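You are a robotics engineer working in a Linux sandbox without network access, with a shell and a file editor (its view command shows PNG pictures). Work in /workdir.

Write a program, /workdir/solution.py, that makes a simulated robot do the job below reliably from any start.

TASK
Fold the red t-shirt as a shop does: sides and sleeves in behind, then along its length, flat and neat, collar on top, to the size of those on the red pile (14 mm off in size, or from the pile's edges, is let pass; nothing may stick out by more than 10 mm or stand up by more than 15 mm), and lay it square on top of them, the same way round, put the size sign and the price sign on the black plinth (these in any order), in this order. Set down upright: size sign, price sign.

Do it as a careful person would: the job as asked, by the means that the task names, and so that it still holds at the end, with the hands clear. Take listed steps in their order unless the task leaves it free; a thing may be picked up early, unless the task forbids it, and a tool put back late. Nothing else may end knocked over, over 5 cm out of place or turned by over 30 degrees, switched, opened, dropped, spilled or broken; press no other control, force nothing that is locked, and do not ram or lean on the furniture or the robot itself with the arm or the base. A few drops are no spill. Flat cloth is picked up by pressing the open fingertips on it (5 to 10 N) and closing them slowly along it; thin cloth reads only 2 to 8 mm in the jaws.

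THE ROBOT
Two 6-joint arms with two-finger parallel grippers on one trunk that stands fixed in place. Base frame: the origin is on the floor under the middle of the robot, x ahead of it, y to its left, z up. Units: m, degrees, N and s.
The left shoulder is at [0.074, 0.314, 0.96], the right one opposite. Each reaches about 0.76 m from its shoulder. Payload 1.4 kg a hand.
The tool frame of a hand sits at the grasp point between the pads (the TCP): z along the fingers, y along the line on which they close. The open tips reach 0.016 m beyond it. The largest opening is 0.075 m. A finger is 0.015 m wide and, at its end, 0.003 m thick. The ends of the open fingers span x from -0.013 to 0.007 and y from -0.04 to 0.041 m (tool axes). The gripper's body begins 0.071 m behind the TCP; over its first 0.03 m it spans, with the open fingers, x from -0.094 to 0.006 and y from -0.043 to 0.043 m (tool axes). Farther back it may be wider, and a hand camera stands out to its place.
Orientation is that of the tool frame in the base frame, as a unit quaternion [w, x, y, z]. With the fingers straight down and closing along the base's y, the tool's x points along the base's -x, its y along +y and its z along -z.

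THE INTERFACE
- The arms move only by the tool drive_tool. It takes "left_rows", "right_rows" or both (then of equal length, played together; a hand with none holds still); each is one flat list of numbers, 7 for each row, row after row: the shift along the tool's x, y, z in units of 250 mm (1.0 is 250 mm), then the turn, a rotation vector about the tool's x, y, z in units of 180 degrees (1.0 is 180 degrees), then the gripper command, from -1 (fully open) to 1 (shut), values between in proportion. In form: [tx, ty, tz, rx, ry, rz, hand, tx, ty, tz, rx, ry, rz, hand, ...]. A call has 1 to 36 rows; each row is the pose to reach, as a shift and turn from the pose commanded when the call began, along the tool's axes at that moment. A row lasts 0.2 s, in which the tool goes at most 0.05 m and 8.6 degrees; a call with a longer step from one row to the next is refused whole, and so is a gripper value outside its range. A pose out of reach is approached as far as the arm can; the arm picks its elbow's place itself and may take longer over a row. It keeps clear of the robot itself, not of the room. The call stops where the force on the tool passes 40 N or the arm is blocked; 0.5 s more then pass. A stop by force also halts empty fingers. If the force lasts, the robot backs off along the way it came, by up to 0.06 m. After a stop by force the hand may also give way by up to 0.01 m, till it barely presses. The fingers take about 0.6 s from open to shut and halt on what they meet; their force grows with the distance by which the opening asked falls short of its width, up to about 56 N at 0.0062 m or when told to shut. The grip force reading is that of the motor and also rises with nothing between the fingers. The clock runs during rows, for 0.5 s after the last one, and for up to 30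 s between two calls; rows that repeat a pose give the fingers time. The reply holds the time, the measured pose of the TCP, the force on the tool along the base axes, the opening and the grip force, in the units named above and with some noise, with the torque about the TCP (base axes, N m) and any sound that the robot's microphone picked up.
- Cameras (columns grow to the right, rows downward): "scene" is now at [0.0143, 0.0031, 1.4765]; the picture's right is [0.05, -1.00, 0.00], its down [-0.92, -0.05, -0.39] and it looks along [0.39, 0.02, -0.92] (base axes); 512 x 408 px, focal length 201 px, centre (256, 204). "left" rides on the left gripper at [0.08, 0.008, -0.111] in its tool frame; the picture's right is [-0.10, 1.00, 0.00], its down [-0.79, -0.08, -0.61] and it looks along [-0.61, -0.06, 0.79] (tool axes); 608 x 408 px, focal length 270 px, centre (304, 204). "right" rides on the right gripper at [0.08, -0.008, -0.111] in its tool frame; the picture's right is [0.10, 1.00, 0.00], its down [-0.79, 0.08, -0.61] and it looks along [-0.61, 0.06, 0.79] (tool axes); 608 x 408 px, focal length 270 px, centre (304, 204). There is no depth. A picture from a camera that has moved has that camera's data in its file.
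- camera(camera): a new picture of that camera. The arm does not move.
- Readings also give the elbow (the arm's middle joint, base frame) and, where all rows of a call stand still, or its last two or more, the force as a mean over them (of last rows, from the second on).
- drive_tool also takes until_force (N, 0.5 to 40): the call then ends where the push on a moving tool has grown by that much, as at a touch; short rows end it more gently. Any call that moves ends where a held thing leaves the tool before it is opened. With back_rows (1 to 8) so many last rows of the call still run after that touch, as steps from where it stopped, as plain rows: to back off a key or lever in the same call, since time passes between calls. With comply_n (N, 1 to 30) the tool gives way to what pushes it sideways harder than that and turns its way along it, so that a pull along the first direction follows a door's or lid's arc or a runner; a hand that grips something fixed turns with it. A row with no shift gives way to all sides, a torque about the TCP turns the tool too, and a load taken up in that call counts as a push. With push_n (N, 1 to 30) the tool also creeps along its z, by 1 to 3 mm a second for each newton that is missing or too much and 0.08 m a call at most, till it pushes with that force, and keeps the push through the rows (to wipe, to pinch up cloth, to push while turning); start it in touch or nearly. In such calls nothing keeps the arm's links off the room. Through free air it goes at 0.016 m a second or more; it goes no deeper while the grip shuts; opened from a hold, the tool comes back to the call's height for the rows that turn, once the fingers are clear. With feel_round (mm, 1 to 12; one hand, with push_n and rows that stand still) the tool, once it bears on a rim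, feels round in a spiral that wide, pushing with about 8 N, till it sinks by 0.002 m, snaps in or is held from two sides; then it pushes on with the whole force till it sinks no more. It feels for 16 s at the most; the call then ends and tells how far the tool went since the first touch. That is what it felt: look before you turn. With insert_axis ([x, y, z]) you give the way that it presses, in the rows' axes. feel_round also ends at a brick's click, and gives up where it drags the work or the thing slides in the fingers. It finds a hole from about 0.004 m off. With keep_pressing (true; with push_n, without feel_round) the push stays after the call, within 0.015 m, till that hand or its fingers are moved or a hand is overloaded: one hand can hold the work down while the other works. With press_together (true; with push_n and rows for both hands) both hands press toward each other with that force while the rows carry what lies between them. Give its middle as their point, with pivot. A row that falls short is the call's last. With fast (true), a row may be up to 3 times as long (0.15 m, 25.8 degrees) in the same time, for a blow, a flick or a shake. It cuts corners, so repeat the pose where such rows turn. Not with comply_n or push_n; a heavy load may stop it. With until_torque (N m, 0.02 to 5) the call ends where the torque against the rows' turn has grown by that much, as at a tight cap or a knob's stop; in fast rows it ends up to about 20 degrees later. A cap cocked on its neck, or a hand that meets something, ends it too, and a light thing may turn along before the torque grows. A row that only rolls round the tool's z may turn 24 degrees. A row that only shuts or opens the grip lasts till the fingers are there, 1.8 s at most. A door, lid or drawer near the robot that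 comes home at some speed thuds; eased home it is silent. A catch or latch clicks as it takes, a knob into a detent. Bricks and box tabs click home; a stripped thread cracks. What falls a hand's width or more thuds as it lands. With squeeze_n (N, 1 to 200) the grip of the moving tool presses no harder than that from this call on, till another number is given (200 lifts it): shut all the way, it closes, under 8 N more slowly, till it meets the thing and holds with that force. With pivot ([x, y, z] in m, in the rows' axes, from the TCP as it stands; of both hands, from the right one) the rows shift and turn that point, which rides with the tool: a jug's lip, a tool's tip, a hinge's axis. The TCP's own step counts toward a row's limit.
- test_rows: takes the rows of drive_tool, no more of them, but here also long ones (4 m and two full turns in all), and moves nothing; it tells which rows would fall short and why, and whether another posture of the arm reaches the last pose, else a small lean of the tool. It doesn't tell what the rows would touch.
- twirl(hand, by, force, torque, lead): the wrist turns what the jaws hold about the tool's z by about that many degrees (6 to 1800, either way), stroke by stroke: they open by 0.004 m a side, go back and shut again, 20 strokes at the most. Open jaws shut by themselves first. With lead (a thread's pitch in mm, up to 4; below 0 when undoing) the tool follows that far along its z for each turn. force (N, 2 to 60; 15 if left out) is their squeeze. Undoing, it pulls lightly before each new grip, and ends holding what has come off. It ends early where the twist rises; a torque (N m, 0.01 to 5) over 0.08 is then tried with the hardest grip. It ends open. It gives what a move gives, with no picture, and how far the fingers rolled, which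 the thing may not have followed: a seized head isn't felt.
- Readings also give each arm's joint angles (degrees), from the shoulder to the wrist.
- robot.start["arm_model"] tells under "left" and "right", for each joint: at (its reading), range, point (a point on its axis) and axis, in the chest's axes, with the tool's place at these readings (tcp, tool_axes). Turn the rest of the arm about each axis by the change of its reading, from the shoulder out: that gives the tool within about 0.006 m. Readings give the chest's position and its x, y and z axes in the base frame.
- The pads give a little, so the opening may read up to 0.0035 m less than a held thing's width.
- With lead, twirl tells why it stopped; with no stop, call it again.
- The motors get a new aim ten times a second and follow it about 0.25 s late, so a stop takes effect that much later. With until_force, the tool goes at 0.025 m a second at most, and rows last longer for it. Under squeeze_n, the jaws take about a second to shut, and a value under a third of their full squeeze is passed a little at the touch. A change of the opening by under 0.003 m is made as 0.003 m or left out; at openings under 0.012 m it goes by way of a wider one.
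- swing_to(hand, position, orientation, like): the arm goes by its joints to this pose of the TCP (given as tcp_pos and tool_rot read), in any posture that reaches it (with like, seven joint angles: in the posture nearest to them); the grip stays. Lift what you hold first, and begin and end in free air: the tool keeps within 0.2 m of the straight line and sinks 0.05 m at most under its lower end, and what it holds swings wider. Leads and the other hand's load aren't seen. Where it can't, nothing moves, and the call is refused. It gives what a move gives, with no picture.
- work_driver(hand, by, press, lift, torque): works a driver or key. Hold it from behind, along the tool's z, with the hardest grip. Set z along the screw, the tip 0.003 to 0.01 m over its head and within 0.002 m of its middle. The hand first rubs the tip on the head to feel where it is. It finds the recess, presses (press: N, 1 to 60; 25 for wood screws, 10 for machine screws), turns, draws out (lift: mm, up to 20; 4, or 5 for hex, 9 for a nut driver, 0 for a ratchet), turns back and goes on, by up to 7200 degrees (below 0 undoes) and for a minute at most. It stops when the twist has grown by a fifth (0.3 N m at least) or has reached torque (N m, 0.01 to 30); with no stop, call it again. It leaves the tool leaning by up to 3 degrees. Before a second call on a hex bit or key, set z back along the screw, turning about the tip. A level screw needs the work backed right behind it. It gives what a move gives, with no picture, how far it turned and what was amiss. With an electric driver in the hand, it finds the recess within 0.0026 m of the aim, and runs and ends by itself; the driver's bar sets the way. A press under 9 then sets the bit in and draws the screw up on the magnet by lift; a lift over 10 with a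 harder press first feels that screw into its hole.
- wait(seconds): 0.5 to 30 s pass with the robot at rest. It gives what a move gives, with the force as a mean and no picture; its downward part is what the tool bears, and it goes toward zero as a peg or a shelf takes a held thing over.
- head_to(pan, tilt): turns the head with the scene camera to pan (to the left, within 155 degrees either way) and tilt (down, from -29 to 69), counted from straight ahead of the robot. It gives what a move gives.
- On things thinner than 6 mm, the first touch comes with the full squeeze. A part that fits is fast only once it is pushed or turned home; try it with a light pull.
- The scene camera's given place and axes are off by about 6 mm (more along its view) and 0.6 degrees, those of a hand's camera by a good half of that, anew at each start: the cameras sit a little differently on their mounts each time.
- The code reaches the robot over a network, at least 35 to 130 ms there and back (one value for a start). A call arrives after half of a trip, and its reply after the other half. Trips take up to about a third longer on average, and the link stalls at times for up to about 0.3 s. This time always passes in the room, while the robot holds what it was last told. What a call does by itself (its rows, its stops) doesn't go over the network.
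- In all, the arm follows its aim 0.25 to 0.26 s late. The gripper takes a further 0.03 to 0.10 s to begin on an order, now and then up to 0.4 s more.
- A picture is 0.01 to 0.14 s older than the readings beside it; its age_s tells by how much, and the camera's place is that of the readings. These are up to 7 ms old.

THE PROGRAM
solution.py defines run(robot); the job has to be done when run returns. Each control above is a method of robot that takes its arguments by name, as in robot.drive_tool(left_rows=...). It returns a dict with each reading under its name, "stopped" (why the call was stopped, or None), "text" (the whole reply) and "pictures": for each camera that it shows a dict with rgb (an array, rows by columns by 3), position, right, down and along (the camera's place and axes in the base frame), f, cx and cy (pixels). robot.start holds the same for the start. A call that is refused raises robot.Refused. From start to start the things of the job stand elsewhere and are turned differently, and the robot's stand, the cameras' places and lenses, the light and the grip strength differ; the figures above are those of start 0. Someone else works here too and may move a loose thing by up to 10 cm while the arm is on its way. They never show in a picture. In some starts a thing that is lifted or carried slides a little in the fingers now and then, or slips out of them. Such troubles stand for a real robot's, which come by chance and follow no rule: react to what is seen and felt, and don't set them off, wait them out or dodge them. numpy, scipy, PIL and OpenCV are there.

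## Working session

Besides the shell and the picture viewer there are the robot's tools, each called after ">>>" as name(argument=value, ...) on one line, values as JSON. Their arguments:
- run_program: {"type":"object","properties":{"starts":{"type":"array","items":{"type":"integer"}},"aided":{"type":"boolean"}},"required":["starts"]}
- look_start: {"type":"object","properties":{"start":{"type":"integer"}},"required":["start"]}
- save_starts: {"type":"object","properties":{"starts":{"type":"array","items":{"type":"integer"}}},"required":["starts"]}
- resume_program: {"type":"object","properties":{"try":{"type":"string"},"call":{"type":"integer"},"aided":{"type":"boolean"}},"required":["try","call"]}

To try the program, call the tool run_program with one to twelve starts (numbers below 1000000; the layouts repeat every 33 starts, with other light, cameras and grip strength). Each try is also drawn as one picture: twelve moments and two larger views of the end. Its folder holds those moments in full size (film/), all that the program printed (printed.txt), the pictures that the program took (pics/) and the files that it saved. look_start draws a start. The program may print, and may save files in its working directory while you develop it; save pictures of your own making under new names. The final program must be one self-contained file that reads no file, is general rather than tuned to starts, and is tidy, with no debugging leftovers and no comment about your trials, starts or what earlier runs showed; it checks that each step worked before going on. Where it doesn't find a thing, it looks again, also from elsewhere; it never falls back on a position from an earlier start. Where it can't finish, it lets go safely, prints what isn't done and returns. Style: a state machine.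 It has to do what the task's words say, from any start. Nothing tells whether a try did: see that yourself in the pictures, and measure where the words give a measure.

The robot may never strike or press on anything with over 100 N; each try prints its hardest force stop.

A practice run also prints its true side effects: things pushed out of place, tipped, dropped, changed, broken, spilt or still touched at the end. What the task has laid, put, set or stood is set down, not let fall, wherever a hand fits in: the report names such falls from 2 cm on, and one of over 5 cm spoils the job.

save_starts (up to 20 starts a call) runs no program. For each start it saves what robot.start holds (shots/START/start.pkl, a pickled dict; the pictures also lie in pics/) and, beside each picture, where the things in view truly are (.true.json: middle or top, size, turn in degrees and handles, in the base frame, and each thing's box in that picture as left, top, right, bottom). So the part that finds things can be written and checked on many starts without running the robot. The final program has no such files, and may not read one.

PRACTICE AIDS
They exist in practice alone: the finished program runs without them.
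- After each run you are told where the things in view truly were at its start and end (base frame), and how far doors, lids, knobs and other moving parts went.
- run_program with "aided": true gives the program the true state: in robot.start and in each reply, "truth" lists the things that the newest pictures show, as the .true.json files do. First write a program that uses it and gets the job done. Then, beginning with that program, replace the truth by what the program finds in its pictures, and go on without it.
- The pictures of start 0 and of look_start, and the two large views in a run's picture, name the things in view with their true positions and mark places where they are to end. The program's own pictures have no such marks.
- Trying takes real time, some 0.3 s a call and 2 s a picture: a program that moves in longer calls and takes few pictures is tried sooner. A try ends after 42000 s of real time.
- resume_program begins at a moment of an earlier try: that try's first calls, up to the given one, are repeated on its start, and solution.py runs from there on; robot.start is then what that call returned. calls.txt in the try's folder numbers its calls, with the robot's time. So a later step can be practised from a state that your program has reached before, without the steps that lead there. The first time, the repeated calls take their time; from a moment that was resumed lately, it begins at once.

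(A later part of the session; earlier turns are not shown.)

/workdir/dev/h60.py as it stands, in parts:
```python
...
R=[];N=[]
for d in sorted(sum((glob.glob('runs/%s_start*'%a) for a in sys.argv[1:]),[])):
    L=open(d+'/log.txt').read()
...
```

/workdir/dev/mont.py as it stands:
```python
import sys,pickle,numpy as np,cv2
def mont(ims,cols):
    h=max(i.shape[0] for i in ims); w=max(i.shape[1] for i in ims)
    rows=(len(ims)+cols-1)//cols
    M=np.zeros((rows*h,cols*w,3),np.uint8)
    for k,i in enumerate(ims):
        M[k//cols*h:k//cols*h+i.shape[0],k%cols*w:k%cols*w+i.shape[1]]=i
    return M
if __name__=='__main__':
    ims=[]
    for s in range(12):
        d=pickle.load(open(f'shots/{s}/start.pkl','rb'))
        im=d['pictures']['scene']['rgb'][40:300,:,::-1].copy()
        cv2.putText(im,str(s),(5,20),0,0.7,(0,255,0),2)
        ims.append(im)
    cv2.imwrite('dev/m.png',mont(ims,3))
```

>>> run_program(starts=[10000,10003,10006,10009,10012,10015,10018,10021,10024,10027,10030,10032], aided=false)

```text
start 10000: the program ran to its end; ended at 624 s after 301 calls; force stops 0; side effects: none; picture: runs/071_start10000/film.png
truly, at the start (base frame, m): red t-shirt middle [0.494, -0.059, 0.742], its own corners (two of the hem, then the upper outer ends) [[0.298, -0.172, 0.742], [0.327, 0.095, 0.745], [0.604, 0.14, 0.743], [0.558, -0.276, 0.743]], the middle of its top edge [0.653, -0.076, 0.742], 100% lying open; size sign middle [0.399, 0.316, 0.761], turned -104.0 degrees; black plinth top [0.315, -0.44, 0.755], turned -90.0 degrees; price sign middle [0.472, 0.218, 0.761], turned -118.0 degrees; folded red t-shirt middle [0.488, -0.425, 0.77], turned -94.0 degrees; folded red t-shirt middle [0.484, -0.426, 0.75], turned -97.0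 degrees
truly, at the end (base frame, m): red t-shirt middle [0.465, -0.423, 0.791], its own corners (two of the hem, then the upper outer ends) [[0.527, -0.401, 0.789], [0.524, -0.449, 0.794], [0.493, -0.393, 0.793], [0.489, -0.468, 0.79]], the middle of its top edge [0.551, -0.437, 0.782], 28% lying open; size sign middle [0.317, -0.479, 0.776], turned 90.0 degrees; black plinth top [0.315, -0.44, 0.755], turned -90.0 degrees; price sign middle [0.318, -0.393, 0.776], turned -90.0 degrees; folded red t-shirt middle [0.472, -0.419, 0.77], turned -100.0 degrees; folded red t-shirt middle [0.47, -0.429, 0.75], turned -99.0 degrees
The job is done.

start 10003: the program ran to its end; ended at 549 s after 273 calls; force stops 0; side effects: none; picture: runs/071_start10003/film.png
truly, at the start (base frame, m): red t-shirt middle [0.548, 0.011, 0.742], its own corners (two of the hem, then the upper outer ends) [[0.374, -0.135, 0.742], [0.358, 0.134, 0.745], [0.622, 0.225, 0.743], [0.649, -0.191, 0.743]], the middle of its top edge [0.708, 0.021, 0.742], 100% lying open; size sign middle [0.422, 0.242, 0.761], turned 159.0 degrees; black plinth top [0.365, -0.34, 0.755], turned -90.0 degrees; price sign middle [0.643, 0.322, 0.761], turned -140.0 degrees; folded red t-shirt middle [0.58, -0.283, 0.77], turned -81.0 degrees; folded red t-shirt middle [0.577, -0.275, 0.75], turned -83.0 degrees
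truly, at the end (base frame, m): red t-shirt middle [0.573, -0.296, 0.794], its own corners (two of the hem, then the upper outer ends) [[0.534, -0.263, 0.794], [0.645, -0.311, 0.785], [0.578, -0.241, 0.79], [0.61, -0.318, 0.793]], the middle of its top edge [0.665, -0.278, 0.782], 28% lying open; size sign middle [0.359, -0.3, 0.776], turned 89.0 degrees; black plinth top [0.365, -0.34, 0.755], turned -90.0 degrees; price sign middle [0.357, -0.386, 0.776], turned 89.0 degrees
The job is done.

start 10006: the program ran to its end; ended at 664 s after 325 calls; force stops 0; side effects: none; picture: runs/071_start10006/film.png
truly, at the start (base frame, m): red t-shirt middle [0.538, -0.023, 0.742], its own corners (two of the hem, then the upper outer ends) [[0.35, -0.15, 0.742], [0.364, 0.119, 0.744], [0.635, 0.181, 0.743], [0.616, -0.236, 0.743]], the middle of its top edge [0.698, -0.031, 0.742], 100% lying open; size sign middle [0.366, 0.262, 0.761], turned 30.0 degrees; black plinth top [0.365, -0.44, 0.755], turned -90.0 degrees; price sign middle [0.405, 0.138, 0.761], turned 33.0 degrees; folded red t-shirt middle [0.583, -0.371, 0.77], turned -101.0 degrees; folded red t-shirt middle [0.58, -0.375, 0.75], turned -103.0 degrees
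truly, at the end (base frame, m): red t-shirt middle [0.567, -0.377, 0.791], its own corners (two of the hem, then the upper outer ends) [[0.628, -0.368, 0.789], [0.625, -0.406, 0.791], [0.6, -0.342, 0.794], [0.592, -0.413, 0.789]], the middle of its top edge [0.646, -0.399, 0.782], 28% lying open; size sign middle [0.36, -0.48, 0.776], turned -90.0 degrees; black plinth top [0.365, -0.44, 0.755], turned -90.0 degrees; price sign middle [0.36, -0.394, 0.776], turned -90.0 degrees
place_signs: the fingers did not catch the sign
The job is done.

start 10009: the program ran to its end; ended at 593 s after 291 calls; force stops 0; side effects: none; picture: runs/071_start10009/film.png
truly, at the start (base frame, m): red t-shirt middle [0.46, 0.024, 0.742], its own corners (two of the hem, then the upper outer ends) [[0.278, -0.111, 0.742], [0.277, 0.158, 0.745], [0.547, 0.233, 0.743], [0.548, -0.185, 0.743]], the middle of its top edge [0.62, 0.024, 0.742], 100% lying open; size sign middle [0.38, 0.393, 0.761], turned 164.0 degrees; black plinth top [0.315, -0.44, 0.755], turned -90.0 degrees; price sign middle [0.589, 0.198, 0.761], turned -84.0 degrees; folded red t-shirt middle [0.564, -0.399, 0.77], turned -111.0 degrees; folded red t-shirt middle [0.561, -0.4, 0.75], turned -114.0 degrees
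truly, at the end (base frame, m): red t-shirt middle [0.547, -0.394, 0.791], its own corners (two of the hem, then the upper outer ends) [[0.598, -0.408, 0.788], [0.6, -0.457, 0.79], [0.586, -0.357, 0.795], [0.565, -0.448, 0.79]], the middle of its top edge [0.62, -0.447, 0.782], 29% lying open; size sign middle [0.312, -0.4, 0.776], turned 91.0 degrees; black plinth top [0.315, -0.44, 0.755], turned -90.0 degrees; price sign middle [0.313, -0.488, 0.776], turned -92.0 degrees
The job is done.

start 10012: the program ran to its end; ended at 633 s after 315 calls; force stops 0; side effects: size sign tipped; picture: runs/071_start10012/film.png
truly, at the start (base frame, m): red t-shirt middle [0.573, -0.032, 0.742], its own corners (two of the hem, then the upper outer ends) [[0.416, -0.194, 0.742], [0.372, 0.072, 0.745], [0.626, 0.189, 0.743], [0.694, -0.224, 0.743]], the middle of its top edge [0.732, -0.006, 0.742], 100% lying open; size sign middle [0.374, 0.251, 0.761], turned -173.0 degrees; black plinth top [0.415, -0.39, 0.755], turned -90.0 degrees; price sign middle [0.435, 0.171, 0.761], turned -61.0 degrees
truly, at the end (base frame, m): red t-shirt middle [0.639, -0.387, 0.79], its own corners (two of the hem, then the upper outer ends) [[0.709, -0.382, 0.79], [0.708, -0.424, 0.789], [0.658, -0.346, 0.795], [0.663, -0.423, 0.789]], the middle of its top edge [0.725, -0.376, 0.782], 28% lying open; size sign middle [0.468, 0.421, 0.753], turned -178.0 degrees; black plinth top [0.415, -0.39, 0.755], turned -90.0 degrees; price sign middle [0.416, -0.436, 0.776], turned 91.0 degrees
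place_signs: the fingers did not catch the sign
place_signs: the size sign is not in view, or not upright
place_signs: the size sign is not in view, or not upright
place_signs: the size sign is not in view, or not upright
Not done: standing the signs on the plinth

start 10015: the program ran to its end; ended at 593 s after 292 calls; force stops 0; side effects: none; picture: runs/071_start10015/film.png
truly, at the start (base frame, m): red t-shirt middle [0.521, 0.005, 0.742], its own corners (two of the hem, then the upper outer ends) [[0.341, -0.134, 0.742], [0.336, 0.136, 0.745], [0.604, 0.216, 0.743], [0.613, -0.202, 0.743]], the middle of its top edge [0.681, 0.008, 0.742], 100% lying open; size sign middle [0.439, 0.212, 0.761], turned 163.0 degrees; black plinth top [0.415, -0.34, 0.755], turned -90.0 degrees; price sign middle [0.411, 0.391, 0.761], turned -156.0 degrees
truly, at the end (base frame, m): red t-shirt middle [0.59, -0.377, 0.791], its own corners (two of the hem, then the upper outer ends) [[0.652, -0.406, 0.791], [0.612, -0.422, 0.79], [0.642, -0.381, 0.794], [0.569, -0.402, 0.785]], the middle of its top edge [0.653, -0.445, 0.782], 29% lying open; size sign middle [0.419, -0.293, 0.776], turned 90.0 degrees; black plinth top [0.415, -0.34, 0.755], turned -90.0 degrees; price sign middle [0.421, -0.378, 0.776], turned 93.0 degrees
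The job is done.

start 10018: the program ran to its end; ended at 705 s after 327 calls; force stops 0; side effects: none; picture: runs/071_start10018/film.png
truly, at the start (base frame, m): red t-shirt middle [0.588, -0.093, 0.742], its own corners (two of the hem, then the upper outer ends) [[0.416, -0.241, 0.742], [0.396, 0.028, 0.745], [0.659, 0.122, 0.743], [0.691, -0.295, 0.743]], the middle of its top edge [0.748, -0.081, 0.742], 100% lying open; size sign middle [0.396, 0.2, 0.761], turned -114.0 degrees; black plinth top [0.415, -0.44, 0.755], turned -90.0 degrees; price sign middle [0.482, 0.339, 0.761], turned 150.0 degrees
truly, at the end (base frame, m): red t-shirt middle [0.561, -0.425, 0.791], its own corners (two of the hem, then the upper outer ends) [[0.614, -0.405, 0.79], [0.623, -0.436, 0.79], [0.59, -0.381, 0.794], [0.574, -0.449, 0.788]], the middle of its top edge [0.643, -0.405, 0.782], 30% lying open; size sign middle [0.405, -0.392, 0.776], turned 90.0 degrees; black plinth top [0.415, -0.44, 0.755], turned -90.0 degrees; price sign middle [0.414, -0.48, 0.776], turned 89.0 degrees
The job is done.

start 10021: the program ran to its end; ended at 634 s after 314 calls; force stops 0; side effects: none; picture: runs/071_start10021/film.png
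truly, at the start (base frame, m): red t-shirt middle [0.473, -0.021, 0.742], its own corners (two of the hem, then the upper outer ends) [[0.327, -0.194, 0.742], [0.265, 0.068, 0.745], [0.511, 0.202, 0.743], [0.607, -0.205, 0.743]], the middle of its top edge [0.63, 0.016, 0.742], 100% lying open; size sign middle [0.247, 0.277, 0.761], turned -47.0 degrees; black plinth top [0.265, -0.39, 0.755], turned -90.0 degrees; price sign middle [0.406, 0.27, 0.761], turned -65.0 degrees; folded red t-shirt middle [0.406, -0.48, 0.77], turned -93.0 degrees; folded red t-shirt middle [0.403, -0.48, 0.75], turned -95.0 degrees
truly, at the end (base frame, m): red t-shirt middle [0.386, -0.482, 0.791], its own corners (two of the hem, then the upper outer ends) [[0.441, -0.474, 0.788], [0.445, -0.526, 0.79], [0.416, -0.438, 0.794], [0.401, -0.514, 0.787]], the middle of its top edge [0.471, -0.498, 0.782], 29% lying open; size sign middle [0.249, -0.43, 0.776], turned -91.0 degrees; black plinth top [0.265, -0.39, 0.755], turned -90.0 degrees; price sign middle [0.26, -0.345, 0.776], turned -91.0 degrees; folded red t-shirt middle [0.399, -0.483, 0.77], turned -97.0 degrees; folded red t-shirt middle [0.395, -0.488, 0.75], turned -96.0 degrees
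The job is done.

start 10024: the program ran to its end; ended at 604 s after 302 calls; force stops 0; side effects: none; picture: runs/071_start10024/film.png
truly, at the start (base frame, m): red t-shirt middle [0.473, -0.074, 0.742], its own corners (two of the hem, then the upper outer ends) [[0.291, -0.209, 0.742], [0.29, 0.06, 0.745], [0.56, 0.135, 0.743], [0.561, -0.283, 0.743]], the middle of its top edge [0.633, -0.074, 0.742], 100% lying open; size sign middle [0.357, 0.118, 0.761], turned -39.0 degrees; black plinth top [0.315, -0.44, 0.755], turned -90.0 degrees; price sign middle [0.593, 0.217, 0.761], turned 30.0 degrees; folded red t-shirt middle [0.498, -0.396, 0.77], turned -60.0 degrees; folded red t-shirt middle [0.492, -0.393, 0.75], turned -63.0 degrees
truly, at the end (base frame, m): red t-shirt middle [0.494, -0.393, 0.79], its own corners (two of the hem, then the upper outer ends) [[0.546, -0.359, 0.788], [0.566, -0.411, 0.79], [0.51, -0.354, 0.794], [0.515, -0.417, 0.785]], the middle of its top edge [0.585, -0.379, 0.781], 30% lying open; size sign middle [0.32, -0.485, 0.776], turned -90.0 degrees; black plinth top [0.315, -0.44, 0.755], turned -90.0 degrees; price sign middle [0.32, -0.398, 0.776], turned -90.0 degrees; folded red t-shirt middle [0.499, -0.397, 0.77], turned -75.0 degrees; folded red t-shirt middle [0.498, -0.393, 0.75], turned -75.0 degrees
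The job is done.

start 10027: the program ran to its end; ended at 652 s after 328 calls; force stops 0; side effects: none; picture: runs/071_start10027/film.png
truly, at the start (base frame, m): red t-shirt middle [0.491, -0.068, 0.742], its own corners (two of the hem, then the upper outer ends) [[0.327, -0.225, 0.742], [0.293, 0.042, 0.745], [0.551, 0.151, 0.743], [0.604, -0.264, 0.743]], the middle of its top edge [0.65, -0.047, 0.742], 100% lying open; size sign middle [0.331, 0.229, 0.761], turned -93.0 degrees; black plinth top [0.365, -0.44, 0.755], turned -90.0 degrees; price sign middle [0.479, 0.279, 0.761], turned 0.0 degrees; folded red t-shirt middle [0.594, -0.447, 0.77], turned -93.0 degrees; folded red t-shirt middle [0.591, -0.447, 0.75], turned -95.0 degrees
truly, at the end (base frame, m): red t-shirt middle [0.578, -0.445, 0.791], its own corners (two of the hem, then the upper outer ends) [[0.64, -0.434, 0.791], [0.639, -0.474, 0.793], [0.614, -0.417, 0.793], [0.589, -0.479, 0.79]], the middle of its top edge [0.658, -0.454, 0.782], 28% lying open; size sign middle [0.363, -0.398, 0.776], turned 89.0 degrees; black plinth top [0.365, -0.44, 0.755], turned -90.0 degrees; price sign middle [0.363, -0.482, 0.776], turned -90.0 degrees
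place_signs: the fingers did not catch the sign
The job is done.

start 10030: the program ran to its end; ended at 575 s after 285 calls; force stops 0; side effects: none; picture: runs/071_start10030/film.png
truly, at the start (base frame, m): red t-shirt middle [0.51, 0.028, 0.742], its own corners (two of the hem, then the upper outer ends) [[0.32, -0.097, 0.742], [0.335, 0.172, 0.745], [0.609, 0.232, 0.743], [0.586, -0.186, 0.743]], the middle of its top edge [0.67, 0.019, 0.742], 100% lying open; size sign middle [0.4, 0.466, 0.761], turned -28.0 degrees; black plinth top [0.365, -0.34, 0.755], turned -90.0 degrees; price sign middle [0.527, 0.283, 0.761], turned 75.0 degrees; folded red t-shirt middle [0.522, -0.304, 0.77], turned -96.0 degrees; folded red t-shirt middle [0.518, -0.306, 0.75], turned -99.0 degrees
truly, at the end (base frame, m): red t-shirt middle [0.514, -0.298, 0.791], its own corners (two of the hem, then the upper outer ends) [[0.577, -0.281, 0.789], [0.563, -0.372, 0.784], [0.555, -0.268, 0.794], [0.53, -0.342, 0.788]], the middle of its top edge [0.6, -0.319, 0.782], 30% lying open; size sign middle [0.366, -0.301, 0.776], turned -88.0 degrees; black plinth top [0.365, -0.34, 0.755], turned -90.0 degrees; price sign middle [0.367, -0.385, 0.776], turned -86.0 degrees
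The job is done.

start 10032: the program ran to its end; ended at 617 s after 312 calls; force stops 0; side effects: none; picture: runs/071_start10032/film.png
truly, at the start (base frame, m): red t-shirt middle [0.572, 0.029, 0.742], its own corners (two of the hem, then the upper outer ends) [[0.392, -0.109, 0.742], [0.387, 0.16, 0.745], [0.655, 0.24, 0.743], [0.663, -0.179, 0.743]], the middle of its top edge [0.732, 0.032, 0.742], 100% lying open; size sign middle [0.403, 0.256, 0.761], turned -17.0 degrees; black plinth top [0.415, -0.34, 0.755], turned -90.0 degrees; price sign middle [0.531, 0.432, 0.761], turned -111.0 degrees; folded red t-shirt middle [0.573, -0.278, 0.77], turned -105.0 degrees; folded red t-shirt middle [0.57, -0.282, 0.75], turned -108.0 degrees
truly, at the end (base frame, m): red t-shirt middle [0.543, -0.254, 0.795], its own corners (two of the hem, then the upper outer ends) [[0.602, -0.279, 0.785], [0.565, -0.235, 0.782], [0.598, -0.244, 0.797], [0.538, -0.28, 0.781]], the middle of its top edge [0.614, -0.292, 0.782], 27% lying open; size sign middle [0.416, -0.388, 0.776], turned -91.0 degrees; black plinth top [0.415, -0.34, 0.755], turned -90.0 degrees; price sign middle [0.417, -0.299, 0.776], turned 89.0 degrees
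fold_hem_corner: the fingers did not catch the cloth
stack: the fingers did not catch all the layers
The job is done.
```

```bash
cd /workdir; ls runs/071_start10012 runs/071_start10012/pics | head -100; tail -45 runs/071_start10012/calls.txt | cut -c1-220
```

```text
runs/071_start10012:
calls.txt
film
film.png
pics
printed.txt
solution.py

runs/071_start10012/pics:
000_left.json
000_left.png
000_right.json
000_right.png
000_scene.json
000_scene.png
006_scene.json
006_scene.png
007_scene.json
007_scene.png
010_left.json
010_left.png
012_left.json
012_left.png
014_left.json
014_left.png
017_left.json
017_left.png
019_left.json
019_left.png
021_left.json
021_left.png
024_left.json
024_left.png
026_left.json
026_left.png
031_right.json
031_right.png
033_right.json
033_right.png
036_right.json
036_right.png
038_right.json
038_right.png
040_right.json
040_right.png
043_right.json
043_right.png
045_right.json
045_right.png
048_right.json
048_right.png
051_scene.json
051_scene.png
052_scene.json
052_scene.png
053_scene.json
053_scene.png
054_scene.json
054_scene.png
055_scene.json
055_scene.png
056_scene.json
056_scene.png
058_left.json
058_left.png
071_scene.json
071_scene.png
072_scene.json
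072_scene.png
075_left.json
075_left.png
088_scene.json
088_scene.png
089_scene.json
089_scene.png
090_scene.json
090_scene.png
104_scene.json
104_scene.png
105_scene.json
105_scene.png
119_scene.json
119_scene.png
120_scene.json
120_scene.png
135_scene.json
135_scene.png
136_scene.json
136_scene.png
149_scene.json
149_scene.png
150_scene.json
150_scene.png
163_scene.json
163_scene.png
164_scene.json
164_scene.png
177_scene.json
177_scene.png
189_scene.json
271 565.5 s camera
272 570.9 s drive_tool
273 571.0 s camera
274 572.1 s drive_tool
275 573.6 s drive_tool
276 576.4 s drive_tool
277 577.5 s drive_tool
278 578.3 s drive_tool
279 586.2 s drive_tool
280 587.8 s drive_tool
281 589.2 s drive_tool
282 591.0 s drive_tool
283 592.9 s drive_tool
284 593.0 s camera
285 595.9 s drive_tool
286 596.0 s camera
287 596.2 s camera
288 599.4 s drive_tool
289 599.5 s camera
290 601.1 s drive_tool
291 601.9 s drive_tool
292 603.8 s drive_tool
293 604.8 s drive_tool
294 607.8 s drive_tool
295 608.6 s drive_tool
296 608.8 s camera
297 609.0 s camera
298 612.2 s drive_tool
299 612.3 s camera
300 613.8 s drive_tool
301 614.6 s drive_tool
302 616.0 s drive_tool
303 617.1 s drive_tool
304 620.1 s drive_tool
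305 620.9 s drive_tool
306 621.0 s camera
307 621.3 s camera
308 624.5 s drive_tool
309 624.6 s camera
310 626.0 s drive_tool
311 626.8 s drive_tool
312 628.2 s drive_tool
313 629.3 s drive_tool
314 632.3 s drive_tool
315 633.1 s drive_tool
```

View /workdir/runs/071_start10012/film.png

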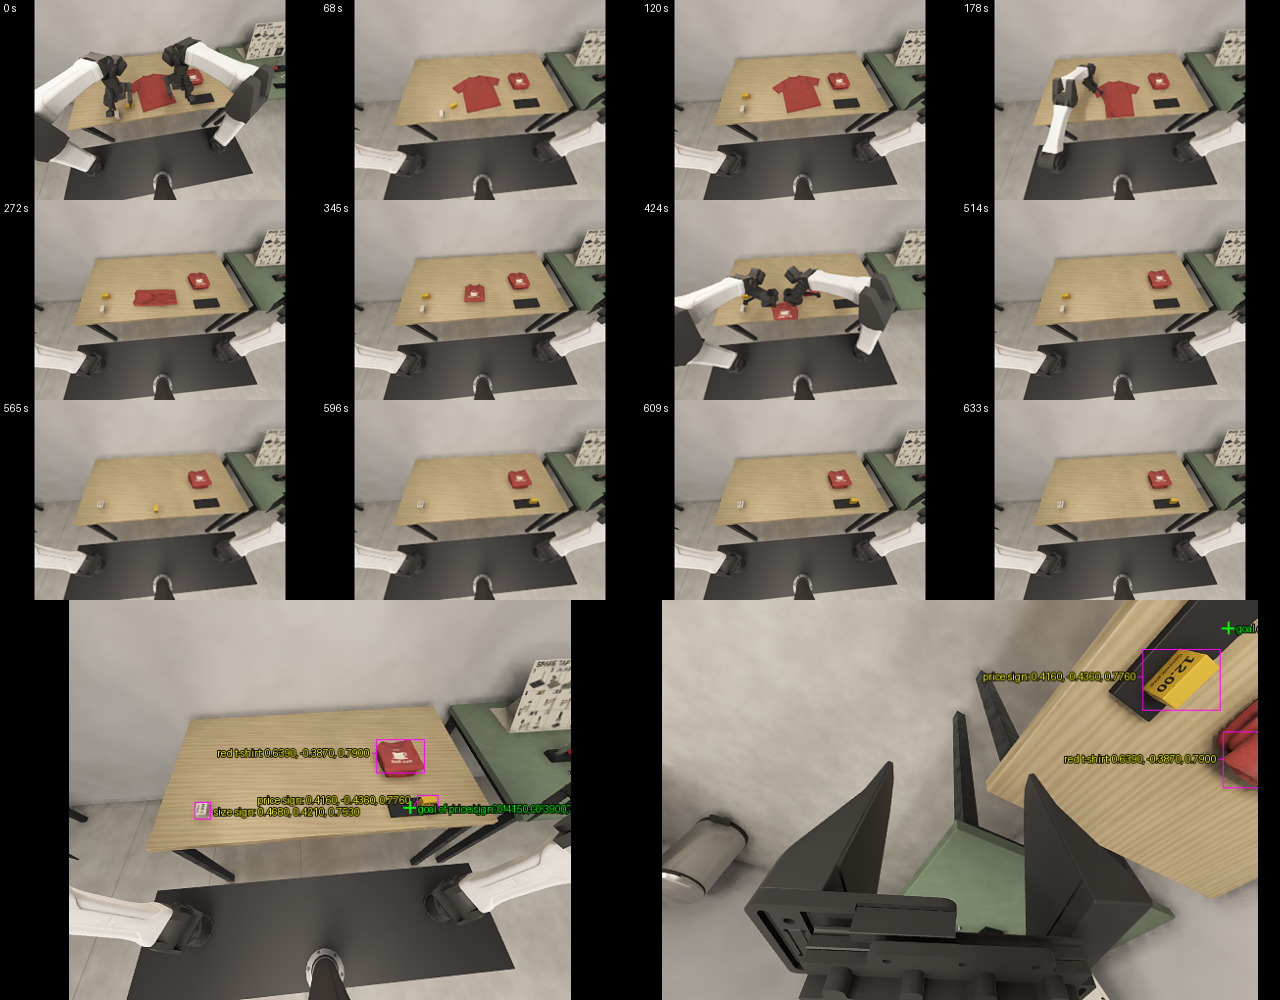

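```bash
cd /workdir && sed -n 232,272p runs/071_start10012/calls.txt | tr '\n' ';'; ls runs/071_start10012/pics/*.png | awk -F/ '{print $4}' | tail -28 | tr '\n' ' '; cat dev/v.py; cat src/b_view2.py
```

```text
232 491.7 s drive_tool;233 491.8 s camera;234 498.3 s drive_tool;235 499.8 s drive_tool;236 500.8 s drive_tool;237 505.6 s drive_tool;238 507.4 s drive_tool;239 513.6 s drive_tool;240 513.7 s camera;241 513.9 s camera;242 514.2 s camera;243 517.1 s drive_tool;244 517.2 s camera;245 518.6 s drive_tool;246 519.4 s drive_tool;247 521.0 s drive_tool;248 524.8 s drive_tool;249 526.2 s drive_tool;250 527.0 s drive_tool;251 528.4 s drive_tool;252 529.8 s drive_tool;253 532.9 s drive_tool;254 533.7 s drive_tool;255 533.8 s camera;256 534.0 s camera;257 540.5 s drive_tool;258 540.6 s camera;259 541.8 s drive_tool;260 543.2 s drive_tool;261 546.0 s drive_tool;262 547.0 s drive_tool;263 553.3 s drive_tool;264 554.5 s drive_tool;265 555.3 s drive_tool;266 556.2 s drive_tool;267 558.2 s drive_tool;268 560.0 s drive_tool;269 565.1 s drive_tool;270 565.2 s camera;271 565.5 s camera;272 570.9 s drive_tool;224_scene.png 231_scene.png 232_scene.png 239_left.png 240_right.png 259_scene.png 260_scene.png 267_scene.png 274_scene.png 275_scene.png 276_scene.png 278_left.png 289_scene.png 290_scene.png 292_left.png 305_scene.png 306_scene.png 308_right.png 319_right.png 322_scene.png 323_scene.png 325_left.png 332_scene.png 333_scene.png 335_left.png 342_scene.png 343_scene.png 345_left.png import sys,cv2,numpy as np,glob
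sys.path.insert(0,'/workdir/dev')
from mont import mont
# usage: v.py cols scale file[:x0,y0,x1,y1] ...
cols=int(sys.argv[1]);sc=float(sys.argv[2]);ims=[]
for a in sys.argv[3:]:
    f,*c=a.split(':')
    for g in sorted(glob.glob(f)):
        im=cv2.imread(g)
        if c:
            x0,y0,x1,y1=map(int,c[0].split(','));im=im[y0:y1,x0:x1]
        s=float(c[1]) if len(c)>1 else sc
        im=cv2.resize(im,None,fx=s,fy=s,interpolation=cv2.INTER_CUBIC if s>1 else cv2.INTER_AREA)
        cv2.putText(im,(g.split('/')[1].split('start')[-1]+' ' if g.startswith('runs') else '')+g.split('/')[-1][:-4],(3,14),0,0.5,(0,255,0),1)
        ims.append(im)
cv2.imwrite('/workdir/dev/m.png',mont(ims,cols))


SIGN_SIZE = vec(0.052, 0.026, 0.042)
SIGN_NAMES = ("size sign", "price sign")  # the white one and the yellow one
CORNERS = np.array([(-1, 1), (1, 1), (1, -1), (-1, -1)])
SIGN_FOOT = CORNERS * SIGN_SIZE[:2] / 2
PLINTH, PLINTH_TOP = CORNERS * (0.035, 0.092), 0.015
MID_TABLE = CORNERS * (0.22, 0.5) + (0.55, 0)


def tints(view, table):
    """How blue, how warm and how light each pixel is, next to the wood of the table."""
    red, green, blue = np.moveaxis(cv2.GaussianBlur(view.rgb.astype(np.float32), (0, 0), 0.6) + 4, -1, 0)
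    wood = (inside(view.ground(0), table) > 0) & ~view.red_mask()
    if wood.sum() < 2000:
        raise Failed("the table is not in view")
    wood &= green > 0.6 * np.percentile(green[wood], 90)
    return [tint / np.median(tint[wood]) for tint in (blue / green, red / green, green)]


def find_table(view):
    """The outline of the table top, a little inside its edges."""
    blue, warm, light = tints(view, MID_TABLE)
    wood = (np.abs(blue - 1) < 0.07) & (np.abs(warm - 1) < 0.05) & (light > 0.5)
    labels, count = ndimage.label(ndimage.binary_opening(wood, np.ones((5, 5))))
    if not count:
        raise Failed("the table is not in view")
    top = ndimage.binary_erosion(labels == np.bincount(labels[labels > 0]).argmax())
    return hull(cv2.boxPoints(cv2.minAreaRect(view.ground(0)[top, :2].astype(np.float32))).astype(float))


def find_plinth(view, table):
    dark = (tints(view, table)[2] < 0.45) & ~view.red_mask() & (inside(view.ground(0), table) > 0)
    score, frame = match_outline(view, dark, PLINTH, PLINTH_TOP / 2, range(-30, 31, 3))
    if score < 0.6:
        raise Failed("the black plinth is not in view")
    return frame


def sign_block(frame, base=0.0):
    return Block(frame, SIGN_FOOT, base + SIGN_SIZE[2], base)


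def fit_sign(view, table, plinth, name, size):
    """The misfit and the place of the box of this size, on the table or the plinth, that looks most like the sign."""
    blue, _, light = tints(view, table)
    white = name == SIGN_NAMES[0]
    if white:
        cloth = ndimage.binary_dilation(ndimage.binary_fill_holes(view.red_mask()))
        wood = ((np.abs(blue - 1) < 0.08) & (light > 0.5) & ~cloth).astype(np.float32)
        gloss = (cv2.blur(blue * wood, (81, 81)) + 0.02) / (cv2.blur(wood, (81, 81)) + 0.02)
        strength = np.clip((blue - gloss - 0.02) / 0.14, 0, 1) * np.clip((light - 0.45) / 0.2, 0, 1) * ~cloth
    else:
        strength = np.clip((0.9 - blue) / 0.3, 0, 1) * np.clip((light - 0.3) / 0.2, 0, 1)
    strength *= inside(view.ground(0), table) > 0
    labels, _ = ndimage.label(ndimage.binary_opening(strength > 0.6, np.ones((3, 3))))
    places = view.ground(0.6 * size[2])

    def drawn(pose, base, pixels, seen):
        """The sign as it would look; the sides of the white one take on more or less of the tint of the wood."""
        frame = Frame(pose[:2], pose[2] * 1000)
        faces = [view.project(np.array([frame.at(*corner, base + z) for corner in CORNERS * size[:2] / 2]))
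                 for z in (0, size[2])]
        blur = 2 * (pixels[0, 1, 0] - pixels[0, 0, 0])
        whole, lid = (np.clip(0.5 + inside(pixels, hull(p)) / blur, 0, 1) for p in (np.vstack(faces), faces[1]))
        sides = whole - lid
        return lid + sides * (np.clip((sides * (seen - lid)).sum() / ((sides**2).sum() + 1), 0, 1) if white else 1)

    best = (0.25, None)
    for label, box in enumerate(ndimage.find_objects(labels), 1):
        blob = places[labels == label, :2]
        if not 0.025 < np.ptp(blob, axis=0).max() < 0.15:
            continue
        base = PLINTH_TOP * (inside(plinth.local(blob.mean(0)), PLINTH) > 0)
        margin = (box[0].stop - box[0].start + box[1].stop - box[1].start) // 5 + 2
        step = margin // 8 + 1
        window = tuple(slice(max(s.start - margin, 0), s.stop + margin, step) for s in box)
        pixels, seen = view.pixels()[window], cv2.blur(strength, (2 * step - 1,) * 2)[window]
        for yaw in (0, 0.06, 0.12):
            fit = optimize.least_squares(lambda pose: (drawn(pose, base, pixels, seen) - seen).ravel(),
                                         np.r_[blob.mean(0), yaw], x_scale=0.01, max_nfev=40)
            shape = drawn(fit.x, base, pixels, seen)
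            misfit = 2 * fit.cost / (shape**2).sum().clip(1)
            if misfit < best[0] and shape[1:-1, 1:-1].sum() > 0.97 * shape.sum():
                best = (misfit, sign_block(Frame(fit.x[:2], wrap(fit.x[2] * 1000, 180)), base))
    return best


def find_sign(view, table, plinth, name):
    """A sign; its frame is in its middle and heads along it."""
    sign = fit_sign(view, table, plinth, name, SIGN_SIZE)[1]
    if sign is None:
        raise Failed(f"the {name} is not in view, or not upright")
    return sign


def stands_upright(view, table, plinth, name):
    """Whether a close view shows the sign on its foot rather than on its end or its face."""
    upright, *tipped = (fit_sign(view, table, plinth, name, SIGN_SIZE[order])[0]
                        for order in ([0, 1, 2], [2, 1, 0], [0, 2, 1]))
    return upright < 1.6 * min(tipped) + 0.01
```

```bash
cd /workdir && P=runs/071_start10012/pics; python3 dev/v.py 3 1 "$P/276_scene.png:100,130,252,232:4" $P/278_left.png "$P/289_scene.png:100,130,252,232:4" $P/292_left.png "$P/305_scene.png:100,130,252,232:4" $P/325_left.png
```

```text
(no output)
```

View /workdir/dev/m.png

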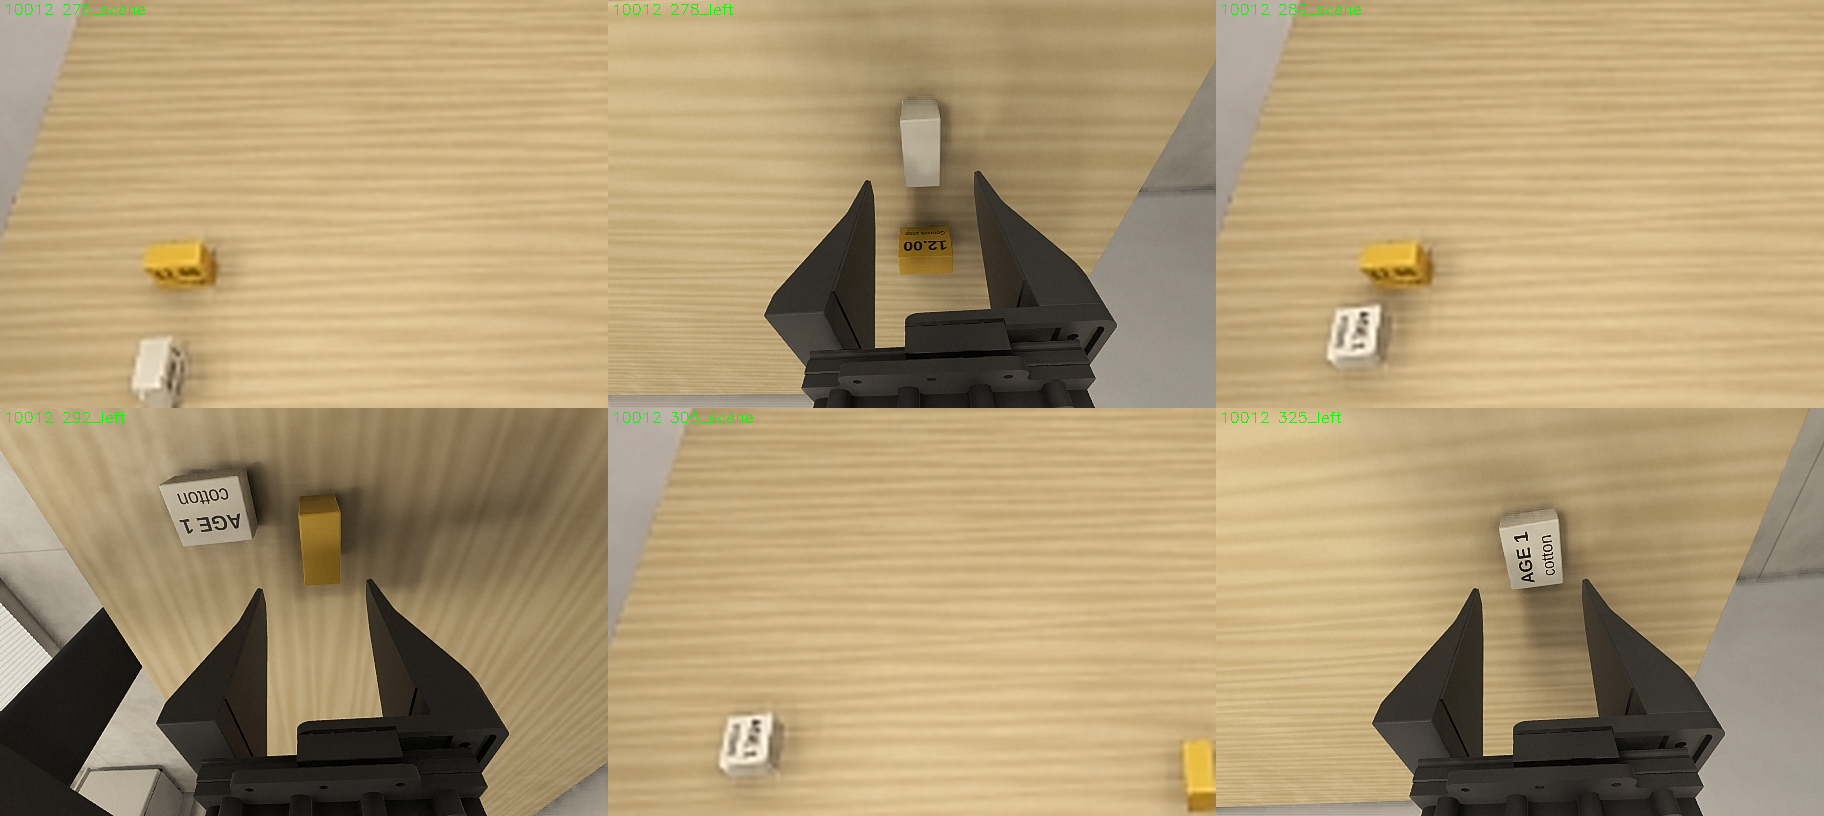

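```bash
cd /workdir && ls runs/071_start10003/film; cat runs/071_start10003/pics/000_scene.json; cat src/b_view.py | sed -n 1,194p
```

```text
00_0s.png
01_63s.png
02_91s.png
03_176s.png
04_255s.png
05_314s.png
06_351s.png
07_436s.png
08_465s.png
09_494s.png
10_549s.png
11_549s.png
{"position": [0.0255, -0.0021, 1.4865], "right": [-0.03, -0.9995, 0.0], "down": [-0.8511, 0.0255, -0.5244], "along": [0.5241, -0.0157, -0.8515], "f": 211.0, "cx": 256.0, "cy": 204.0, "age_s": 0.043}
# ---------------------------------------------------------------- pictures

class View:
    """A picture and the pose of its camera."""

    def __init__(self, picture):
        self.rgb = np.ascontiguousarray(picture["rgb"])
        self.origin = np.array(picture["position"], float)
        axes = np.column_stack([picture["right"], picture["down"], picture["along"]])
        self.axes = Rotation.from_matrix(axes).as_matrix()
        self.focal = picture["f"]
        self.centre = vec(picture["cx"], picture["cy"]) - 0.5

    def corrected(self, mount, error=np.zeros(6), about=np.zeros(3)):
        """The view with its carrier moved by `error` about a point, and the camera moved by `mount` on it."""
        view = copy.copy(self)
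        twist = exp_turn(error[3:])
        axes = twist @ self.axes
        view.origin = about + error[:3] + twist @ (self.origin - about) + axes @ mount[:3]
        view.axes = axes @ exp_turn(mount[3:])
        return view

    def without(self, frame, polygon, top):
        """The view with a thing on the table blacked out."""
        view = copy.copy(self)
        view.rgb = self.rgb.copy()
        for height in np.linspace(0, top, 5):
            outline = np.round(self.project(np.array([frame.at(*p, height) for p in polygon]))).astype(np.int32)
            cv2.fillPoly(view.rgb, [outline], 0)
            cv2.polylines(view.rgb, [outline], True, 0, 3)
        return view

    def project(self, points):
        local = (points - self.origin) @ self.axes
        return self.centre + self.focal * local[..., :2] / np.maximum(local[..., 2:], 1e-6)

    def rays(self, pixels):
        plane = (np.asarray(pixels, float) - self.centre) / self.focal
        return np.concatenate([plane, np.ones_like(plane[..., :1])], -1) @ self.axes.T

    def lift(self, pixels, height):
        """The points at `height` over the table that the pixels show."""
        rays = self.rays(pixels)
        return self.origin + rays * (TABLE + height - self.origin[2]) / np.minimum(rays[..., 2:], -1e-3)

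    def pixels(self):
        return np.moveaxis(np.indices(self.rgb.shape[:2])[::-1], 0, -1)

    def ground(self, height):
        return self.lift(self.pixels(), height)

    def sample(self, image, points):
        pixels = self.project(points).astype(np.float32)
        return cv2.remap(image, pixels[..., 0], pixels[..., 1], cv2.INTER_LINEAR)

    def redness(self):
        rgb = self.rgb.astype(np.float32)
        return (rgb[..., 0] - rgb[..., 1]) / (rgb[..., 0] + rgb[..., 1] + 10)

    def red_mask(self):
        """Red cloth; the yellow sign is told from it by its lack of blue."""
        rgb = cv2.GaussianBlur(self.rgb, (0, 0), 0.7).astype(np.float32)
        red, green, blue = np.moveaxis(rgb, -1, 0)
        return ((red - green) / (red + green + 10) > 0.25) & (green - blue < red - green)

    def cloth_mask(self):
        """Red cloth with its print, which may reach to the collar."""
        red = self.red_mask()
        return ndimage.binary_fill_holes(red | ndimage.binary_closing(red, np.ones((1, 11))))

    def cloth_edges(self):
        """The border between red cloth and the bare table, to a fraction of a pixel."""
        redness, mask = self.redness(), self.red_mask()
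        contours = cv2.findContours(mask.astype(np.uint8), cv2.RETR_EXTERNAL, cv2.CHAIN_APPROX_NONE)[0]
        pixels = np.vstack([np.zeros((0, 2), int)] + [c[:, 0] for c in contours if len(c) > 60])
        smooth = cv2.GaussianBlur(redness, (0, 0), 1.2)
        inward = np.column_stack([cv2.Sobel(smooth, cv2.CV_32F, *d)[pixels[:, 1], pixels[:, 0]]
                                  for d in ((1, 0), (0, 1))])
        inward /= np.linalg.norm(inward, axis=1, keepdims=True) + 1e-9
        line = (pixels[:, None] + np.arange(-5, 5.1, 0.25)[:, None] * inward[:, None]).T[::-1]
        profile = ndimage.map_coordinates(redness, line, order=1, cval=np.nan)
        bright = ndimage.map_coordinates(self.rgb[..., 0].astype(np.float32), line, order=1)
        low, high = profile[:6].mean(0), profile[-6:].mean(0)
        shift = 5.125 - 0.25 * np.clip((profile - low) / (high - low + 1e-6), 0, 1).sum(0)
        good = (high - low > 0.2) & (np.abs(shift) < 2.5) & (bright[:6].mean(0) > 0.8 * bright[-6:].mean(0))
        return (pixels + shift[:, None] * inward)[good]


def table_grid(step, height, xs=(0.1, 0.9), ys=(-0.8, 0.8)):
    x, y = np.meshgrid(np.arange(*xs, step), np.arange(*ys, step), indexing="ij")
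    return np.stack([x, y, np.full_like(x, TABLE + height)], -1)


# Outlines of the t-shirt. They begin at the hem, whose middle is the origin; u runs to the collar.
COLLAR = [(344.4, 54.5), (354.5, 45.7), (345.8, 29.5), (342, 16), (341, 1)]
OPEN_SIDE = [(0, 134.6), (205.6, 133.8), (191, 170), (265, 214), (275, 200), (296.3, 162), (318.3, 114.5)] + COLLAR
FOLDED_SIDE = [(0, 70), (100, 74), (270, 75), (334, 74)] + COLLAR
SHIRT, HALF_FOLDED, STRIP = mirrored(OPEN_SIDE), mirrored(FOLDED_SIDE, OPEN_SIDE), mirrored(FOLDED_SIDE)
HEM_CORNER, _, CUFF_LOW, CUFF_TOP, _, _, SHOULDER = SHIRT[:7]
CLOTH, FOLD_EDGE = 0.002, 0.005  # how high the outermost line of a flat edge and of a fold lies


def off_cuffs(local):
    return (np.abs(local[:, 1]) < 0.165) | (local[:, 0] > 0.264)


def off_lower_sides(local):
    return (local[:, 0] > 0.15) | (np.abs(local[:, 1]) < 0.04)


def fit_outline(points, frame, polygon, keep=None, scales=(0.01, 0.005, 0.002, 0.002)):
    """Moves `frame` till its polygon lies on the points; also gives how many of them lie on it."""
    for scale in np.repeat(scales, 3):
        local = frame.local(points)
        offset, normal, distance = polygon_offsets(local, polygon)
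        weight = (distance < 5 * scale) / (1 + (offset / scale) ** 2) * (keep(local) if keep else 1)
        rows = np.column_stack([normal, normal[:, 1] * local[:, 0] - normal[:, 0] * local[:, 1]])
        step = np.linalg.solve(rows.T @ (rows * weight[:, None]) + np.diag([0.1, 0.1, 0.001]),
                               rows.T @ (weight * offset))
        frame = frame.moved(step[0], step[1], np.degrees(step[2]))
    return frame, int((distance < 0.004).sum())


def match_outline(view, mask, polygon, height, yaws):
    """Where on the table the polygon covers the mask best, and how well."""
    step = 0.005
    middle = (polygon.min(0) + polygon.max(0)) / 2
    half = int(np.linalg.norm(polygon - middle, axis=1).max() / step) + 6
    grid = table_grid(step, height, xs=(0.0, 1.0))
    seen = view.sample(mask.astype(np.float32), grid)
    best = (0.0, None)
    for yaw in yaws:
        shape = np.zeros((2 * half + 1,) * 2, np.uint8)
        corners = Frame((0, 0), yaw).world(polygon - middle) / step + half
        cv2.fillPoly(shape, [np.round(corners[:, ::-1]).astype(np.int32)], 1)
        kernel = 2.0 * shape - cv2.dilate(shape, np.ones((7, 7)))
        score = cv2.filter2D(seen, -1, kernel.astype(np.float32) / shape.sum(), borderType=cv2.BORDER_CONSTANT)
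        if score.max() > best[0]:
            best = (score.max(), Frame(grid[np.unravel_index(score.argmax(), score.shape)], yaw).moved(*-middle))
    return best


def find_open_shirt(view):
    """The frame of the open shirt: origin in the middle of the hem, heading to the collar."""
    score, frame = match_outline(view, view.red_mask(), SHIRT, CLOTH, range(-45, 46, 3))
    if score < 0.75:
        raise Failed("no open red t-shirt in view")
    return fit_outline(view.lift(view.cloth_edges(), CLOTH), frame, SHIRT, off_cuffs)[0]


# Outlines, around their middles, of the pile and of the t-shirt when it is folded into a package.
WIDTH, LENGTH = 0.163, 0.178
PILE = mirrored([(-90, 55), (-81, 68), (-35, 76), (35, 77), (57, 74), (68, 57), (78, 41), (70, 22)])
PACKAGE = mirrored([(-89, 75), (-40, 80), (20, 78), (73, 70), (81, 44)])
PILE_TOP, PACKAGE_TOP, STACK_TOP = 0.04, 0.024, 0.06


def red_blobs(view):
    """Masks of the red things on the table that are about as large as a folded shirt."""
    labels, count = ndimage.label(view.cloth_mask())
    seen = view.sample(labels.astype(np.float32), table_grid(0.005, 0.02))
    return [labels == k for k in range(1, count + 1) if 0.5 < (seen == k).sum() * 0.005**2 / (WIDTH * LENGTH) < 1.7]


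def block_edges(view, frame, polygon, top):
    """The border of a rounded block; on the sides that face the camera it is the foot, on the others the top."""
    pixels = view.cloth_edges()
    local = frame.local(view.lift(pixels, top / 2))
    _, normals, distance = polygon_offsets(local, polygon)
    facing = ((frame.local(view.origin) - local) * normals).sum(1) > 0
    return view.lift(pixels, np.where(facing, 0.008, top - 0.008)[:, None])[distance < 0.03]


def print_place(view, frame, top):
    """How far ahead of a folded shirt's middle its print lies: below zero if the collar is ahead."""
    local = frame.local(view.ground(top)[view.cloth_mask() & ~view.red_mask()])
    ahead = local[np.abs(local).max(1, initial=0) < LENGTH / 2, 0]
    return ahead.mean() if len(ahead) > 20 else np.inf


def find_block(view, polygon, top, near=None):
    """The frame of a folded shirt or a pile with its collar ahead, the one nearest to `near`."""
    found, yaws = [], (near.yaw if near else 0) + np.arange(-42, 43, 3)
    for blob in red_blobs(view):
        score, frame = match_outline(view, blob, polygon * 1.05, top / 2, yaws)
        if score > 0.6 and print_place(view, frame, top) < (0.04 if near else 0):
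            found.append((score, frame))
    if not found:
        raise Failed("no folded red t-shirt in view")
    frame = max(found, key=lambda match: match[0] if near is None else -match[1].distance(near))[1]
    for _ in range(4):
        frame = fit_outline(block_edges(view, frame, polygon, top), frame, polygon, scales=(0.008, 0.004))[0]
    return frame
```

```bash
cd /workdir && cat > dev/j1.py <<'E'
# end views of unaided runs: j1.py RUN [which]  -> dev/m.png ; crops of the pile (scene after patting and at the end)
import sys,glob,json,re,cv2,numpy as np
sys.path.insert(0,'/workdir/dev')
from mont import mont
ims=[]
def blob(im):
    r=im.astype(np.float32); m=((r[...,2]-r[...,1])/(r[...,2]+r[...,1]+10)>0.27)&(r[...,1]-r[...,0]<r[...,2]-r[...,1])
    n,l,s,c=cv2.connectedComponentsWithStats(m.astype(np.uint8))
    ok=[k for k in range(1,n) if 500<s[k,4]<9000 and 180<c[k,0]<440 and 80<c[k,1]<300]
    return [c[k] for k in sorted(ok,key=lambda k:-s[k,4])]
for d in sorted(glob.glob('runs/%s_start*'%sys.argv[1])):
    fs=sorted(glob.glob(d+'/pics/*.png'))
    k=[i for i in range(len(fs)-2) if 'left' in fs[i] and 'right' in fs[i+1] and 'scene' in fs[i+2] and i>20]
    if not k: continue
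    for f in (fs[k[-1]+2],[f for f in fs if 'scene' in f][-1]):
        im=cv2.imread(f); c=blob(im)
        if not c: ims.append(np.zeros((440,440,3),np.uint8)); continue
        p=cv2.getRectSubPix(im,(88,88),tuple(c[0])); p=cv2.resize(p,None,fx=3.6,fy=3.6,interpolation=cv2.INTER_CUBIC)
        cv2.putText(p,d.split('start')[-1]+' '+f[-13:-10],(3,14),0,0.5,(0,90,0),1); ims.append(p)
cv2.imwrite('dev/m.png',mont(ims,6))
E
python3 dev/j1.py 071
```

```text
(no output)
```

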